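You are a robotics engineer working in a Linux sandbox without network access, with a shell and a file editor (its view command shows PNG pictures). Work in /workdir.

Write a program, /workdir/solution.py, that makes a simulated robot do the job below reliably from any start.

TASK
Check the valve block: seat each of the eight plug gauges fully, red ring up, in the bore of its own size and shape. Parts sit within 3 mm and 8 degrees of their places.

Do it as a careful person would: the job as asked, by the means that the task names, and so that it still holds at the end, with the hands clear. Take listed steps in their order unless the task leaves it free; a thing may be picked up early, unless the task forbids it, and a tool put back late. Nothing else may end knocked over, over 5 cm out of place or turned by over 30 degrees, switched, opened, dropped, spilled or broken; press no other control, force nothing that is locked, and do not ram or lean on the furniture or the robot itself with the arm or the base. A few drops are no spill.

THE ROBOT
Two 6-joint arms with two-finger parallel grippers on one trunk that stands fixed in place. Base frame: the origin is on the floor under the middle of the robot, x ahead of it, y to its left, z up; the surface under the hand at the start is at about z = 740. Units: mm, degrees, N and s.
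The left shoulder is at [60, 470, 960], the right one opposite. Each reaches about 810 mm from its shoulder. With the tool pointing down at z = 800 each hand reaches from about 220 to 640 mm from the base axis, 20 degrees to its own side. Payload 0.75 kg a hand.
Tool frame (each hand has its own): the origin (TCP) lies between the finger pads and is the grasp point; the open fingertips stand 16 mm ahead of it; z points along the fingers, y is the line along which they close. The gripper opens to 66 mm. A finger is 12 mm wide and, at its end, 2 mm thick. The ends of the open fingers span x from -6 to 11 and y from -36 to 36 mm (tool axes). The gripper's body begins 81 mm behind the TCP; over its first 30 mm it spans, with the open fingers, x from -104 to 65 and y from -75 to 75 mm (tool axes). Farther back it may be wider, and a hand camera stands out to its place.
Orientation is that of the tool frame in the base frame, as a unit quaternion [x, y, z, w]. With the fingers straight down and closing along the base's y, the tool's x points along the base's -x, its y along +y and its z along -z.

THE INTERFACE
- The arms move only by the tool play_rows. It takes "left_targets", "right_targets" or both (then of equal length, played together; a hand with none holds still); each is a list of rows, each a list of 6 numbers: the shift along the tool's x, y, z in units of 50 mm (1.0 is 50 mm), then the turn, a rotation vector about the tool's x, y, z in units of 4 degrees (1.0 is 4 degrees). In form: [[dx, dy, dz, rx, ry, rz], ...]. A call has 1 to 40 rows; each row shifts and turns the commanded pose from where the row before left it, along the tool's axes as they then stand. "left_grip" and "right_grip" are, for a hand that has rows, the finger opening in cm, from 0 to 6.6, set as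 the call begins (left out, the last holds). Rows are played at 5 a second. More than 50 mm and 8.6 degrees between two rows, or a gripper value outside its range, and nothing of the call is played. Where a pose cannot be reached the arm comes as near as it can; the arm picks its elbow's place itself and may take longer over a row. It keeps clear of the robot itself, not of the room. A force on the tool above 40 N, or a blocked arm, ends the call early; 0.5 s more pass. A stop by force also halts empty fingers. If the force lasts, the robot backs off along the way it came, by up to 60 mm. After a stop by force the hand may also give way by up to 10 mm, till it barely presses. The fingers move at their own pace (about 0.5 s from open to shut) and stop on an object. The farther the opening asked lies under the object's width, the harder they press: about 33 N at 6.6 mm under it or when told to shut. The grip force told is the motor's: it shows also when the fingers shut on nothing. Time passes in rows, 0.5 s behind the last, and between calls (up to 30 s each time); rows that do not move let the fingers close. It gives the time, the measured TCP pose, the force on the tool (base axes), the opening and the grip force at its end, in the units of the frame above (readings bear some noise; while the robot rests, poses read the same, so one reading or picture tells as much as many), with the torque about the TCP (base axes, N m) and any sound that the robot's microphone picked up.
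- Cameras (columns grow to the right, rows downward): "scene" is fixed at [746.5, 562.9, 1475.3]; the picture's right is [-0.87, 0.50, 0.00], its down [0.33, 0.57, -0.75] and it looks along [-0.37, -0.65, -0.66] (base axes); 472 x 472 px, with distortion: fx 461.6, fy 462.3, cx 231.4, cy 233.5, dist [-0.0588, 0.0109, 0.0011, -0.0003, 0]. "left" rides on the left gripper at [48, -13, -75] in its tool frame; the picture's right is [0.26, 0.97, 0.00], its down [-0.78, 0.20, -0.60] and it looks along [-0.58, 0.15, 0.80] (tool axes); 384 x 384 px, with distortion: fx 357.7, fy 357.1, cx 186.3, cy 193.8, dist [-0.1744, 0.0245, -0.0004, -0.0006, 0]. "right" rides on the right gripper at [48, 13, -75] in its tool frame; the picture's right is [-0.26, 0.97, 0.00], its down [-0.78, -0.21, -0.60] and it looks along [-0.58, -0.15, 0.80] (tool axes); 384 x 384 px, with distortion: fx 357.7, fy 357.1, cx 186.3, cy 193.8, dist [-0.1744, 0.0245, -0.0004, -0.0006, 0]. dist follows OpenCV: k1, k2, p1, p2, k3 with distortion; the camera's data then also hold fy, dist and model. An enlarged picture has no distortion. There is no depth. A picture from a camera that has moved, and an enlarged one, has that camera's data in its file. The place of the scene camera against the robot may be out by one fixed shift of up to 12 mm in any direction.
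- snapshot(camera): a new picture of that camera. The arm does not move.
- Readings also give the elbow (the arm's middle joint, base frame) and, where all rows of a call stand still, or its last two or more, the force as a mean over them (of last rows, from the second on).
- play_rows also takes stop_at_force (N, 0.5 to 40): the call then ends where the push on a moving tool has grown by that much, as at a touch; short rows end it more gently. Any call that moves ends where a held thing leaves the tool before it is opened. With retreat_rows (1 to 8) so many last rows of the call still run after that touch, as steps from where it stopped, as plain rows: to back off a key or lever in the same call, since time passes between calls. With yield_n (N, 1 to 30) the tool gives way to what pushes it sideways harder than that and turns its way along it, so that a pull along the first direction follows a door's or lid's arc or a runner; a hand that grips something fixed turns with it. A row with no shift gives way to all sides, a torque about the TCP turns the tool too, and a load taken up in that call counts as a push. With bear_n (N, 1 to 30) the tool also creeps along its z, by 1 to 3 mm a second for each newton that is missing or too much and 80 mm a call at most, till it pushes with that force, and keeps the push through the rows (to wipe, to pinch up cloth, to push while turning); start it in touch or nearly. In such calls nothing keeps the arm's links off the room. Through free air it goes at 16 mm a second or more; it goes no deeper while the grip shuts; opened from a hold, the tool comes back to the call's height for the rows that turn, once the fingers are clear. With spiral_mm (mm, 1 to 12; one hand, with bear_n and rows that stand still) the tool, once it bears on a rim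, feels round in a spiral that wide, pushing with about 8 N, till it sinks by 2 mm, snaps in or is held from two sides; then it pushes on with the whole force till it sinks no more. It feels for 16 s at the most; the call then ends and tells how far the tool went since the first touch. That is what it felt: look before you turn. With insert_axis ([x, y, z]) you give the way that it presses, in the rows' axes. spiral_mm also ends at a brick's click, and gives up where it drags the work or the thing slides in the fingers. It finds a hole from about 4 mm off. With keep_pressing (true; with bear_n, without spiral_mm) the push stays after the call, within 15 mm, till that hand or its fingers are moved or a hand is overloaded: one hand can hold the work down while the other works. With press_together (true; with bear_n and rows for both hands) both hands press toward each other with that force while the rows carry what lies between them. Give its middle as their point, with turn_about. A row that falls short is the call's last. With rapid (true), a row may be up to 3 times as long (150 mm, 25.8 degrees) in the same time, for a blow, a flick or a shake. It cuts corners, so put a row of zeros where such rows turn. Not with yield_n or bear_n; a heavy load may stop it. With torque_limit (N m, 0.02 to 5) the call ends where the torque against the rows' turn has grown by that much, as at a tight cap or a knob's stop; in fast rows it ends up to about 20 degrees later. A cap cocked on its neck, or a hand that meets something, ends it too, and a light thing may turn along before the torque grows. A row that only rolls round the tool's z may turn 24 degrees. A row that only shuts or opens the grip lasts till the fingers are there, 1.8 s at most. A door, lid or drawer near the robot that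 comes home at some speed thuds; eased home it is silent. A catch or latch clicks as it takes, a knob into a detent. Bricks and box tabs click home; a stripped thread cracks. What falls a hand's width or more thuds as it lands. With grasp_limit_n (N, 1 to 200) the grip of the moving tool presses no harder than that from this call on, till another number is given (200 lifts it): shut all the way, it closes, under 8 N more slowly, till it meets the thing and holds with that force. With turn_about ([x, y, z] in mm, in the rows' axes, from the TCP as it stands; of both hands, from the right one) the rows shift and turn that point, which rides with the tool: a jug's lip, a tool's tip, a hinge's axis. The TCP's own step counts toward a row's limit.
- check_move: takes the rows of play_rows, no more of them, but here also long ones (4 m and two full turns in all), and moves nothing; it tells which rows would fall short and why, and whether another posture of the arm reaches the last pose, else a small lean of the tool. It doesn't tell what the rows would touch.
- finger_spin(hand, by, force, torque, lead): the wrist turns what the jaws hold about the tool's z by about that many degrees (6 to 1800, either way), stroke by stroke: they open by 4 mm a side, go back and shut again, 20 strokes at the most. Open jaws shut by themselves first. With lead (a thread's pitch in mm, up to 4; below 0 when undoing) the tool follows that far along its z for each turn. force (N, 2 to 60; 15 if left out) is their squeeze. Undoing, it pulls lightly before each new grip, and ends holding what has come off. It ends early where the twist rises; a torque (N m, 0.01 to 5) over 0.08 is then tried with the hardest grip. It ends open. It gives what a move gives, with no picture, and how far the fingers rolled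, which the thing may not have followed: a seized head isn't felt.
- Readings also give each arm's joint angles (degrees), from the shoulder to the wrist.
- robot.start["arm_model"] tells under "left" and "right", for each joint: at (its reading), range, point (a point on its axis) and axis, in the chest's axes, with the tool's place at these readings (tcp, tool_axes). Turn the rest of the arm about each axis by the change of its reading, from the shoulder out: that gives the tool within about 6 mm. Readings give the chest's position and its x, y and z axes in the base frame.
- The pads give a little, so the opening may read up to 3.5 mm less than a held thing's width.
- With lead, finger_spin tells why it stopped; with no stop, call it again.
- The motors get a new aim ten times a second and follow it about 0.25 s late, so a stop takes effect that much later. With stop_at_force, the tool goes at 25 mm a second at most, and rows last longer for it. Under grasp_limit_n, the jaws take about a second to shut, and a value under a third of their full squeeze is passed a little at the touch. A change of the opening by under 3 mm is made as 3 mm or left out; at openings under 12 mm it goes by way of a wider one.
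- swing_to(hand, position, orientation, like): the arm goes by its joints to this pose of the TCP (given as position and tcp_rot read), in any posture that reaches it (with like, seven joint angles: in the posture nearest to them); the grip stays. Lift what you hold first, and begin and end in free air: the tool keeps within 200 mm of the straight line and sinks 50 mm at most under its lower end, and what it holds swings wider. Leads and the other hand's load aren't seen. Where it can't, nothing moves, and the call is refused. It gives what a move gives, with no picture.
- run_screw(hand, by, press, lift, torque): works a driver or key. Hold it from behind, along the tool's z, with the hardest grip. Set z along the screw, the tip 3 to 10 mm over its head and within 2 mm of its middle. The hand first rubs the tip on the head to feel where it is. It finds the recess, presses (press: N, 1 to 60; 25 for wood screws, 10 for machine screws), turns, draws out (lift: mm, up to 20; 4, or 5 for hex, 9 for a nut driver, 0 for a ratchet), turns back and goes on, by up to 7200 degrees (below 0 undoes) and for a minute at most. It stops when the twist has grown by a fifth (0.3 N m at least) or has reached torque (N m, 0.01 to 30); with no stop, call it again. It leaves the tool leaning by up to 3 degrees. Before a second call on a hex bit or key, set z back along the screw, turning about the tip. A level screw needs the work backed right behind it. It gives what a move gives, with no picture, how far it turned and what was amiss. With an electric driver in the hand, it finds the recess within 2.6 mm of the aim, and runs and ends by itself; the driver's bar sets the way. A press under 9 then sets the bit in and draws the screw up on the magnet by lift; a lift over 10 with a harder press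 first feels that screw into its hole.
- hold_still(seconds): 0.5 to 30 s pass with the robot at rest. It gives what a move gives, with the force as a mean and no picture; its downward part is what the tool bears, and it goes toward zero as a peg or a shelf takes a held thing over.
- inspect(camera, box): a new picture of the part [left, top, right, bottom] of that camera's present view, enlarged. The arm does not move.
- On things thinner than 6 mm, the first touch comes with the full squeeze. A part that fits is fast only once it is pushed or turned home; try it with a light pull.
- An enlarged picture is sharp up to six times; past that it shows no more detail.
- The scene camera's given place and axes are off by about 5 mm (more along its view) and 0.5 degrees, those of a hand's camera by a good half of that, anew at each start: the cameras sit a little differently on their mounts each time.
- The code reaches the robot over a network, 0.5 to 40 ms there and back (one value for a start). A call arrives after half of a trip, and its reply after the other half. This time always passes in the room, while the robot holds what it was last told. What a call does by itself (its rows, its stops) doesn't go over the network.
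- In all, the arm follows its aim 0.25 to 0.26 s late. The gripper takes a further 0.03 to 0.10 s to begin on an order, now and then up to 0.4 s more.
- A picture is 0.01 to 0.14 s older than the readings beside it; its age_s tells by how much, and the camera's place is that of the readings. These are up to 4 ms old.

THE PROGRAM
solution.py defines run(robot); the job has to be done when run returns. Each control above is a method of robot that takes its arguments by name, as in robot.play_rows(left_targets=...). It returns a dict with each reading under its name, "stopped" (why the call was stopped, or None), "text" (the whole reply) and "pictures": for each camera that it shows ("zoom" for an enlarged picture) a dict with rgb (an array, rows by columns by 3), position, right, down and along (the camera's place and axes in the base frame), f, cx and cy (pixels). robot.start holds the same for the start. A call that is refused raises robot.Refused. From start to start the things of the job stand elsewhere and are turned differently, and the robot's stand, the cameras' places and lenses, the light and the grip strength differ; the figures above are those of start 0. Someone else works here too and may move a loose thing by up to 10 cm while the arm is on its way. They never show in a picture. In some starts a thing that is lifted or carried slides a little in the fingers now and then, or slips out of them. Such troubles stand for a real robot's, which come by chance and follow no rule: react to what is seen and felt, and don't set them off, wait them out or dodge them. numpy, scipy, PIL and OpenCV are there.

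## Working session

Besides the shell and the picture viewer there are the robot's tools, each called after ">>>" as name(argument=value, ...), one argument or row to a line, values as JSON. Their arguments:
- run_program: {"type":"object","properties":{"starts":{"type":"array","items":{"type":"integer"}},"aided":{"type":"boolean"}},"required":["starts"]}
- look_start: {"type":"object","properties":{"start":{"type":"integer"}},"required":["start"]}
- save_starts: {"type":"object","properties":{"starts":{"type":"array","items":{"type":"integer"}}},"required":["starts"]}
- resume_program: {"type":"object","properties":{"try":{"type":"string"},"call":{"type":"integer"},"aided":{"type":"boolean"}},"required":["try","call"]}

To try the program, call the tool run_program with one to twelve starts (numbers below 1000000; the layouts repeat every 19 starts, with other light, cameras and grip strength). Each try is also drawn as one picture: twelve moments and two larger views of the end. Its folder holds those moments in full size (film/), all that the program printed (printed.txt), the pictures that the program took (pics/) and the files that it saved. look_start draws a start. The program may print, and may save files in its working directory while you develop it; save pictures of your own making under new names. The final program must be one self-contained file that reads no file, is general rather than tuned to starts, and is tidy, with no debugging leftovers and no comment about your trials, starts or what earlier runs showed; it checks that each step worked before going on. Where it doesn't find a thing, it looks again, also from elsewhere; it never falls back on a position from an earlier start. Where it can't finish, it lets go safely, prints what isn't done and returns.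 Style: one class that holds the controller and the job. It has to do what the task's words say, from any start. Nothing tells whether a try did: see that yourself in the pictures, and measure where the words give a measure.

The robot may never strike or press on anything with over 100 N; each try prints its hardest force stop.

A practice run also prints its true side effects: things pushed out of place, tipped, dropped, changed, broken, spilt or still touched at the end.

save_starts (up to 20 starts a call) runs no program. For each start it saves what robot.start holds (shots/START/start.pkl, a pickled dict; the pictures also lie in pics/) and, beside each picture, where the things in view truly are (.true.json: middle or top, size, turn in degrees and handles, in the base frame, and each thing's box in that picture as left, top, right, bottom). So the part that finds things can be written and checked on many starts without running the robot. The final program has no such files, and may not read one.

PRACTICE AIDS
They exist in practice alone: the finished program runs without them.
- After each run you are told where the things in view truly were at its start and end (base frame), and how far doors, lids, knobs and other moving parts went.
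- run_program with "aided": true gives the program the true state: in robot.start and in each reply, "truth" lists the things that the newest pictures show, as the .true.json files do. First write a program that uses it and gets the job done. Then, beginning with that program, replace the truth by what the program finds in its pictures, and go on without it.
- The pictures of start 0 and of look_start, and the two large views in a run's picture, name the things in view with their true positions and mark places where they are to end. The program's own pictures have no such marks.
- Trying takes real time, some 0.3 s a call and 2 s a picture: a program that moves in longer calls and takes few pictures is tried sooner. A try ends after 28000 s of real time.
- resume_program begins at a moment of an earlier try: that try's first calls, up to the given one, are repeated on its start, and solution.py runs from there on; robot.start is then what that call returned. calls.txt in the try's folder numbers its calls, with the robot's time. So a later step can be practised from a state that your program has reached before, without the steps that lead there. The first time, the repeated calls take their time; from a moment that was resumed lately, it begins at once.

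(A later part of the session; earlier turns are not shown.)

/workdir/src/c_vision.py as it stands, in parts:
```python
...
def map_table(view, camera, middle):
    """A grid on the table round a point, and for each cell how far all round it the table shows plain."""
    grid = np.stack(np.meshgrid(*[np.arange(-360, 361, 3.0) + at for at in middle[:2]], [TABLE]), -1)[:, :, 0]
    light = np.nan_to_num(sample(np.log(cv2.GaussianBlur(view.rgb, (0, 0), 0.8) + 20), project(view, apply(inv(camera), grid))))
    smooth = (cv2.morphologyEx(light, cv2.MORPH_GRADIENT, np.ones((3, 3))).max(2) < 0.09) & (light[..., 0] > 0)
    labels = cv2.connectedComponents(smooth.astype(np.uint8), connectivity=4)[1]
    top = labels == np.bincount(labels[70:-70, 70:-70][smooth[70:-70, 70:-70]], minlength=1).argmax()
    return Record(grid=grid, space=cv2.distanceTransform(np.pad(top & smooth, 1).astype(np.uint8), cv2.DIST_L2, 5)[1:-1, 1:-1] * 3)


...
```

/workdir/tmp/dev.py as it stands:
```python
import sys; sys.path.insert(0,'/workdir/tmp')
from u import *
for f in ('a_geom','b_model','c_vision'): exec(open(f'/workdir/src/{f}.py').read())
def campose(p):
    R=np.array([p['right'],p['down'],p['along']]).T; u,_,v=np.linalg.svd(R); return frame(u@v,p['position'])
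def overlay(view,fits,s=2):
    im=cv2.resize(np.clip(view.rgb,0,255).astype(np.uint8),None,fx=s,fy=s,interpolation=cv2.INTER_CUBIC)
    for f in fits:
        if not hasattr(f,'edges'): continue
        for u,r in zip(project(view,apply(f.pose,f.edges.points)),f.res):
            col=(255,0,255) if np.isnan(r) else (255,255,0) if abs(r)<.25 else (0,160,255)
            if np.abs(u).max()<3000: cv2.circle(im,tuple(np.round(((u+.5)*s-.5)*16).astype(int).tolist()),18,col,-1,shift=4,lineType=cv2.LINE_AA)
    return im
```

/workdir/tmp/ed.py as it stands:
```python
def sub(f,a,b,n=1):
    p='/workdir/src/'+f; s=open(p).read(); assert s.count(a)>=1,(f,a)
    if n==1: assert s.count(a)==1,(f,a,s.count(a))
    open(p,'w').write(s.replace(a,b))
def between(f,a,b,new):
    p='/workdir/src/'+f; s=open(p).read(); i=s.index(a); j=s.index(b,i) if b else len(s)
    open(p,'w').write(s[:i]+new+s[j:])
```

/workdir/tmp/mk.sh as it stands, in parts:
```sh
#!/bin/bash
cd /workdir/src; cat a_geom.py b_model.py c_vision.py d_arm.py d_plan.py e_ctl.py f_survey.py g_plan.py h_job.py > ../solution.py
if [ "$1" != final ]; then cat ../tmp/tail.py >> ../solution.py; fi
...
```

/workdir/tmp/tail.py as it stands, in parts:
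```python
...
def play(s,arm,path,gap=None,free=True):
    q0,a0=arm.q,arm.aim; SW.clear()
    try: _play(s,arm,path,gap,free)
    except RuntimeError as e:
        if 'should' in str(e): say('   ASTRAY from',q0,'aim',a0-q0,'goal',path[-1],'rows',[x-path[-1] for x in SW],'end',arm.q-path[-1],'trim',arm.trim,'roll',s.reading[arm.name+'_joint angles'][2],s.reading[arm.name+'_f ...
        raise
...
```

```bash
cd /workdir; cat src/h_job.py; cat tmp/drop.py
```

```text
    # ------------------------------------------------------------ handling

    def approach(self, arm, gauge, hand, gap):
        """Bring the tool close above this pose in a gauge's frame; tells whether the plan still holds after a closer look."""
        self.park(self.arms[arm.side < 0])
        self.locate(arm)
        kind, planned = gauge.kind, gauge.pose
        arm.failed.append(planned @ hand)
        points = apply(planned, box(22, 22, 20, LENGTH))
        self.travel(arm, self.viewpoint(arm, points, np.ones(8), planned @ hand, gauge), OPEN_GAP)
        self.look_at_gauge(arm, gauge, 18, naming=True)
        change = log(inv(planned) @ gauge.pose)
        if gauge.kind != kind or np.linalg.norm(change[:3]) > 15 or np.linalg.norm(change[3:]) > 12:
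            arm.failed.pop()
            return False
        self.travel(arm, gauge.pose @ hand)
        self.check_scene()
        self.glide(arm, shift(0, 0, 42) @ gauge.pose @ hand)
        self.look_at_gauge(arm, gauge, 8)
        if gap != OPEN_GAP:
            self.set_gap(arm, gap)
        return True

    def reach(self, arm, gauge, hand):
        """Lower the open fingers round a gauge; beside a lying one, the table may stop them a little short."""
        self.glide(arm, gauge.pose @ hand, 8, free=upright(gauge.pose))
        self.look_at_gauge(arm, gauge, 5)
        for strokes in range(4):
            miss = np.linalg.norm((self.tool(arm) - gauge.pose @ hand)[:3, 3] * [1, 1, 0.6])
            if miss < 1.8 + 0.5 * strokes:
                return
            if strokes == 3 or (strokes and miss > 6):
                break
            self.stroke(arm, gauge.pose @ hand)
        arm.trim = np.zeros(6)
        if upright(gauge.pose) or miss > 9:
            raise RuntimeError("the hand doesn't get to the gauge")

    def drag(self, arm, gauge, hand, gap):
        """Draw a lying gauge over the table, with the fingers shut on one of its ends or pressed astride its handle."""
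        if not self.approach(arm, gauge, hand, gap):
            return
        step = self.drag_step(arm, gauge, hand, gap)
        if gap == DRAG_GAP:
            tool = shift(0, 0, -10) @ gauge.pose @ hand
            self.stroke(arm, shift(0, 0, 14) @ tool)
            self.push(arm, (self.tool(arm) - tool)[2, 3])
        else:
            self.reach(arm, gauge, hand)
            self.set_gap(arm, 0)
            tool = shift(0, 0, 2) @ self.tool(arm)
        self.glide(arm, step @ tool, 4, free=False)
        self.set_gap(arm, gap)
        self.survey()

    def pick(self, arm, gauge, hand, gap):
        """Take a gauge with the tool at this pose in the gauge's frame, and lift it."""
        if not self.approach(arm, gauge, hand, gap):
            return
        self.reach(arm, gauge, hand)
        self.set_gap(arm, 0)
        if not 19 < arm.gap < 25:
            raise RuntimeError("the fingers didn't close on the handle")
        arm.failed.pop()
        if upright(gauge.pose) and not gauge.doubt[2]:
            self.spots.append((gauge.pose[:3, 3], 1.0))
        arm.held, arm.grip, gauge.pose, gauge.misses = gauge, inv(self.tool(arm)) @ gauge.pose, None, 0
        self.rise(arm)

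    def let_go(self, arm, gap):
        gauge, arm.held = arm.held, None
        gauge.pose = self.tool(arm) @ arm.grip
        self.set_gap(arm, gap)
        return gauge

    def deliver(self, arm):
        """Seat the held gauge if this grip is fit for that, else put it on the table for a better one."""
        gauge = arm.held
        self.park(self.arms[arm.side < 0])
        self.rise(arm)
        if gauge.misses > 3:
            return self.put_down(arm)
        self.measure_grip(arm)
        hands, cost = spun([inv(arm.grip)]), np.inf
        if gauge.kind and gauge.misses < 2:
            cost, turn = (values[0, 0] for values in self.seat_costs(arm, gauge, hands, self.posts(gauge)))
        if cost > DETOUR:
            detour, pose = (values[0, 0] for values in self.stand_costs(arm, gauge, hands))
            if detour < cost and (detour < RELAY + 10 or abs(leaning(inv(arm.grip))) < 75):
                return self.stand(arm, pose)
        return self.seat(arm, turn) if np.isfinite(cost) else self.put_down(arm)

    def touch_down(self, arm, tool):
        """Lower the held gauge towards this pose of the tool, and on until the table holds it back."""
        self.stroke(arm, shift(0, 0, 7) @ tool)
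        for depth in (-4, -9, -14):
            self.glide(arm, shift(0, 0, depth) @ tool, 3, free=False)
            if (self.tool(arm) - tool)[2, 3] > depth + 2.5:
                return
        raise RuntimeError("the gauge finds no table")

    def put_down(self, arm):
        """Lower the held gauge to a bare spot and let go: level if it is held across the fingers, else as the grip allows."""
        pose = self.lay_pose(arm) if abs(leaning(inv(arm.grip))) > 45 else None
        tool = self.rest_pose(arm) if pose is None else pose @ inv(arm.grip)
        arm.failed.append(tool)
        self.travel(arm, tool)
        self.glide(arm, shift(0, 0, 25) @ tool)
        self.touch_down(arm, tool)
        tool[2, 3] = self.tool(arm)[2, 3]
        self.stroke(arm, shift(0, 0, 4) @ tool)
        self.push(arm, (self.tool(arm) - tool)[2, 3] + 2)
        self.let_go(arm, OPEN_GAP)
        arm.failed.pop()
        self.survey()

    def stand(self, arm, pose):
        """Feel for the table with the gauge's tip, then set the gauge down squarely at that height."""
        def hand(height):
            return shift(0, 0, height) @ pose @ inv(arm.grip)

        def tip():
            return log(inv(pose) @ self.tool(arm) @ arm.grip)

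        arm.failed.append(hand(0))
        self.travel(arm, hand(0))
        self.check_scene()
        self.glide(arm, hand(25))
        self.measure_grip(arm)
        self.touch_down(arm, hand(0))
        self.measure_grip(arm)
        table = tip()[2]
        if table > 7:
            raise RuntimeError("something is in the way of the gauge")
        for _ in range(4):
            self.stroke(arm, hand(table + 2.5))
            self.measure_grip(arm)
            self.push(arm, tip()[2] - table + 1)
            self.measure_grip(arm)
            if np.linalg.norm(tip()[3:5]) < 1.5 and tip()[2] < table + 1.2:
                break
        gauge = self.let_go(arm, OPEN_GAP + 4)
        arm.failed.pop()
        gauge.pose, gauge.doubt = frame(rz(heading(gauge.pose[:3, 0])), [*gauge.pose[:2, 3], TABLE]), [5, 5, 0, 0, 0, 20]
        self.look_at_gauge(arm, gauge, 5)
        self.rise(arm)
        if not gauge.kind:
            self.survey()

    def seat(self, arm, turn):
        """Put the held gauge into its bore, lifting and aiming again while its tip meets the top, and let go once it is in."""
        gauge = arm.held
        bore = bore_pose(gauge.kind) @ turn

        def hand(height, x=0, y=0):
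            return self.block.pose @ bore @ shift(x, y, height) @ inv(arm.grip)

        def tip():
            return log(inv(self.block.pose @ bore) @ self.tool(arm) @ arm.grip)

        self.view_block(arm, hand(0), gauge.kind)
        self.travel(arm, hand(0))
        self.measure_grip(arm)
        self.glide(arm, hand(24))
        self.stroke(arm, hand(7))
        for x, y in [(0, 0)] * 2 + list(polygon(4, 0.8)):
            self.look_at_block(arm, bore)
            for strokes in range(4):
                self.stroke(arm, hand(2.5, x, y))
                if np.hypot(*(tip()[:2] - [x, y])) < 0.7 and tip()[2] < 4.5:
                    break
            self.push(arm, tip()[2] + 5)
            self.measure_grip(arm)
            if tip()[2] < -2.5:
                self.glide(arm, hand(-BORE_DEPTH - 1, x, y), 3, free=False)
                self.measure_grip(arm)
                if tip()[2] < 4 - BORE_DEPTH:
                    break
            self.glide(arm, shift(0, 0, 7 - tip()[2]) @ self.tool(arm), 5, free=False)
        else:
            gauge.misses += 1
            self.rise(arm)
            return
        self.let_go(arm, RELEASE_GAP)
        gauge.pose = self.seat_pose(gauge.kind) @ turn
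        gauge.seated = self.sits(arm, gauge)
        self.rise(arm)
        if not gauge.seated:
            raise RuntimeError("the gauge isn't down in its bore")

    # ------------------------------------------------------------ the whole job

    def holder(self):
        return next((arm for arm in self.arms if arm.held), None)

    def begin(self):
        self.survey()
        for arm in self.arms:
            self.locate(arm)
        return True

    def recover(self):
        """After a setback, feel whether a held gauge is still in the fingers, let go of anything else, and map the table anew."""
        for arm in self.arms:
            if arm.held:
                arm.held.misses += 1
                self.set_gap(arm, 0)
            elif self.reading[arm.name + "_gripper_force"] > 4:
                self.set_gap(arm, LYING_GAP)
        self.survey()

    def advance(self):
        """Do the next step; gives True once even a new survey shows nothing more that can be done."""
        if self.holder():
            return self.deliver(self.holder())
        choice = self.choose()
        if not choice:
            self.survey()
            choice = self.choose()
        return choice[0](*choice[1:]) if choice else True

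    def finish(self):
        """Put down what is still held and take the hands away."""
        if self.holder():
            self.put_down(self.holder())
        for arm in self.arms:
            self.park(arm)
        return True

    def repeat(self, step, limit):
        """Go on with a step until it tells that it is through, with a recovery after each setback."""
        failures = 0
        for _ in range(limit):
            try:
                if self.recover() if failures else step():
                    return
                failures = 0
            except (RuntimeError, self.robot.Refused) as setback:
                print("Looking again:", setback)
                self.setbacks, failures = self.setbacks + 1, failures + 1
                if failures > 4:
                    return

    def run(self):
        self.repeat(self.begin, 6)
        self.repeat(self.advance, 100)
        self.repeat(self.finish, 5)
        missing = [kind for kind in BORES if kind not in self.filled()]
        print("Not seated: " + ", ".join(missing) if missing else "All eight gauges are seated.")


def run(robot):
    GaugeJob(robot).run()

# ---- forced drops
RNG=[None]; DROPS=[0]; SEEN=set()
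_pick=GaugeJob.pick
def pick(s,arm,g,hand,gap):
    if RNG[0] is None: RNG[0]=np.random.default_rng(int(abs(s.robot.start['left_position'][0]*1000+s.robot.start['right_position'][1]*10)))
    was=upright(g.pose); _pick(s,arm,g,hand,gap); rng=RNG[0]
    if arm.held and was and g.kind not in SEEN:
        SEEN.add(g.kind)
        if rng.random()<.5 and DROPS[0]<3:
            DROPS[0]+=1; say('FORCED',g.kind,s.tool(arm)[:3,3])
            d=s.tool(arm)[:3,:3].T@rz(rng.uniform(0,360))[0]*rng.uniform(2,12)/50
            s.robot.play_rows(**{arm.name+'_targets':[[*d,0,0,0]]*3,arm.name+'_grip':3.5})
            r=s.robot.play_rows(**{arm.name+'_targets':[[*-d,0,0,0]]*3+[[0]*6]*3,arm.name+'_grip':0})
            s.take_move(arm,r)
GaugeJob.pick=pick
```

```bash
cd /workdir/tmp; cat tb.py; python3 - <<'E'
from ed import *
import re
s=open('/workdir/tmp/tail.py').read()
s=s.replace("'aim',a0-q0,","'aim',None if a0 is None else a0-q0,")
open('/workdir/tmp/tail.py','w').write(s)
E
python3 tb.py 044_start67 044_start71 040_start55 044_start64
```

```text
from dev import *
import json
from PIL import Image
def first_wide(run):
    d=glob.glob(f'/workdir/runs/{run}*')[0]
    for j in sorted(glob.glob(d+'/pics/*_zoom.json')):
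        m=json.load(open(j)); im=np.array(Image.open(j[:-4]+'png').convert('RGB'))
        if m['position'][2]>1300: m['rgb']=im; return m
def blockpos(run):
    for l in open(glob.glob(f'/workdir/runs/{run}*/trace.txt')[0]):
        if l.startswith('  block'): return np.array(l.split('[')[1].split(']')[0].split(),float)
def feet(run):
    L=[l for l in open(glob.glob(f'/workdir/runs/{run}*/trace.txt')[0]) if l.startswith('  G ')][:8]
    return np.array([l.split('[')[1].split(']')[0].split() for l in L],float)
def draw(run,mt=None):
    m=first_wide(run); v=prepare(m); cam=campose(m); b=blockpos(run); T=(mt or map_table)(v,cam,b)
    im=np.nan_to_num(sample(v.rgb,project(v,apply(inv(cam),T.grid)))).astype(np.uint8)
    o=im.copy(); o[T.space>0]=(.6*o[T.space>0]+[0,90,0]).clip(0,255)
    for s,_ in bare_spots(T,[350,0],np.vstack([feet(run),b+box(46,92,0,0)])): cv2.circle(o,tuple(int(x) for x in (s[:2]-T.grid[0,0,:2])/3),3,(255,0,0),-1)
    return im,cv2.putText(o,run[-7:],(2,12),0,.45,(255,255,0),1)
if __name__=='__main__':
    save('z.png',mont([x for r in sys.argv[1:] for x in draw(r)[1:]],4,380))
```

View /workdir/tmp/z.png

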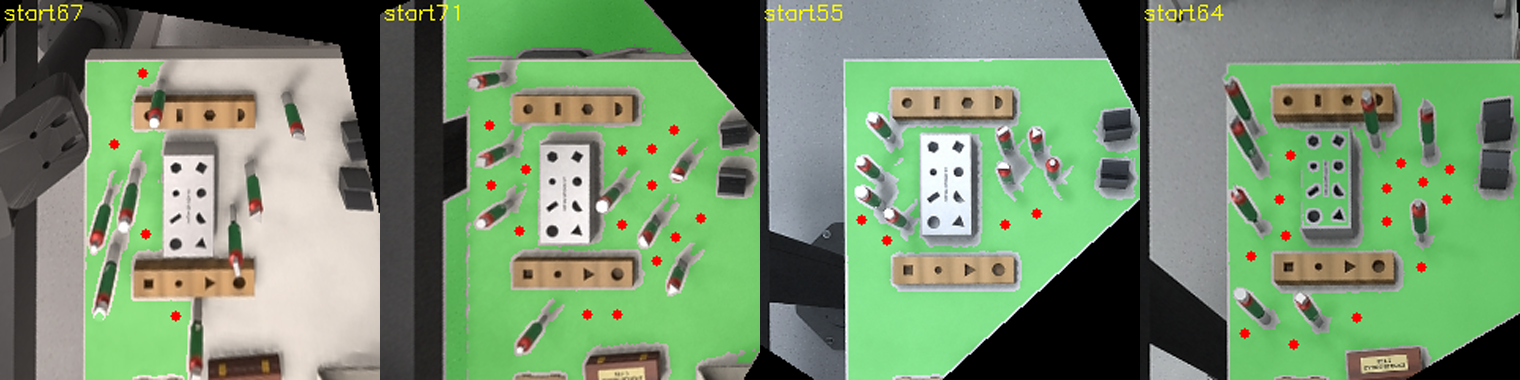

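```bash
cd /workdir/tmp; python3 - <<'E'
from ed import *
sub('c_vision.py','''    labels = cv2.connectedComponents(smooth.astype(np.uint8), connectivity=4)[1]
    top = labels == np.bincount(labels[70:-70, 70:-70][smooth[70:-70, 70:-70]], minlength=1).argmax()
    return Record(grid=grid, space=cv2.distanceTransform(np.pad(top & smooth, 1).astype(np.uint8), cv2.DIST_L2, 5)[1:-1, 1:-1] * 3)
''','''    count, labels = cv2.connectedComponents(smooth.astype(np.uint8), connectivity=4)
    areas = np.bincount(labels[70:-70, 70:-70][smooth[70:-70, 70:-70]], minlength=count)
    top = np.pad((areas > 0.35 * areas.max())[labels], 1).astype(np.uint8)
    return Record(grid=grid, space=3 * cv2.distanceTransform(top, cv2.DIST_L2, 5)[1:-1, 1:-1])
''')
E
./mk.sh dev; python3 tb.py 044_start67 044_start71 040_start55 044_start64 044_start63 044_start65 044_start66 044_start68 044_start69 044_start70 044_start43 040_start54
```

```text
1651 solution.py
```

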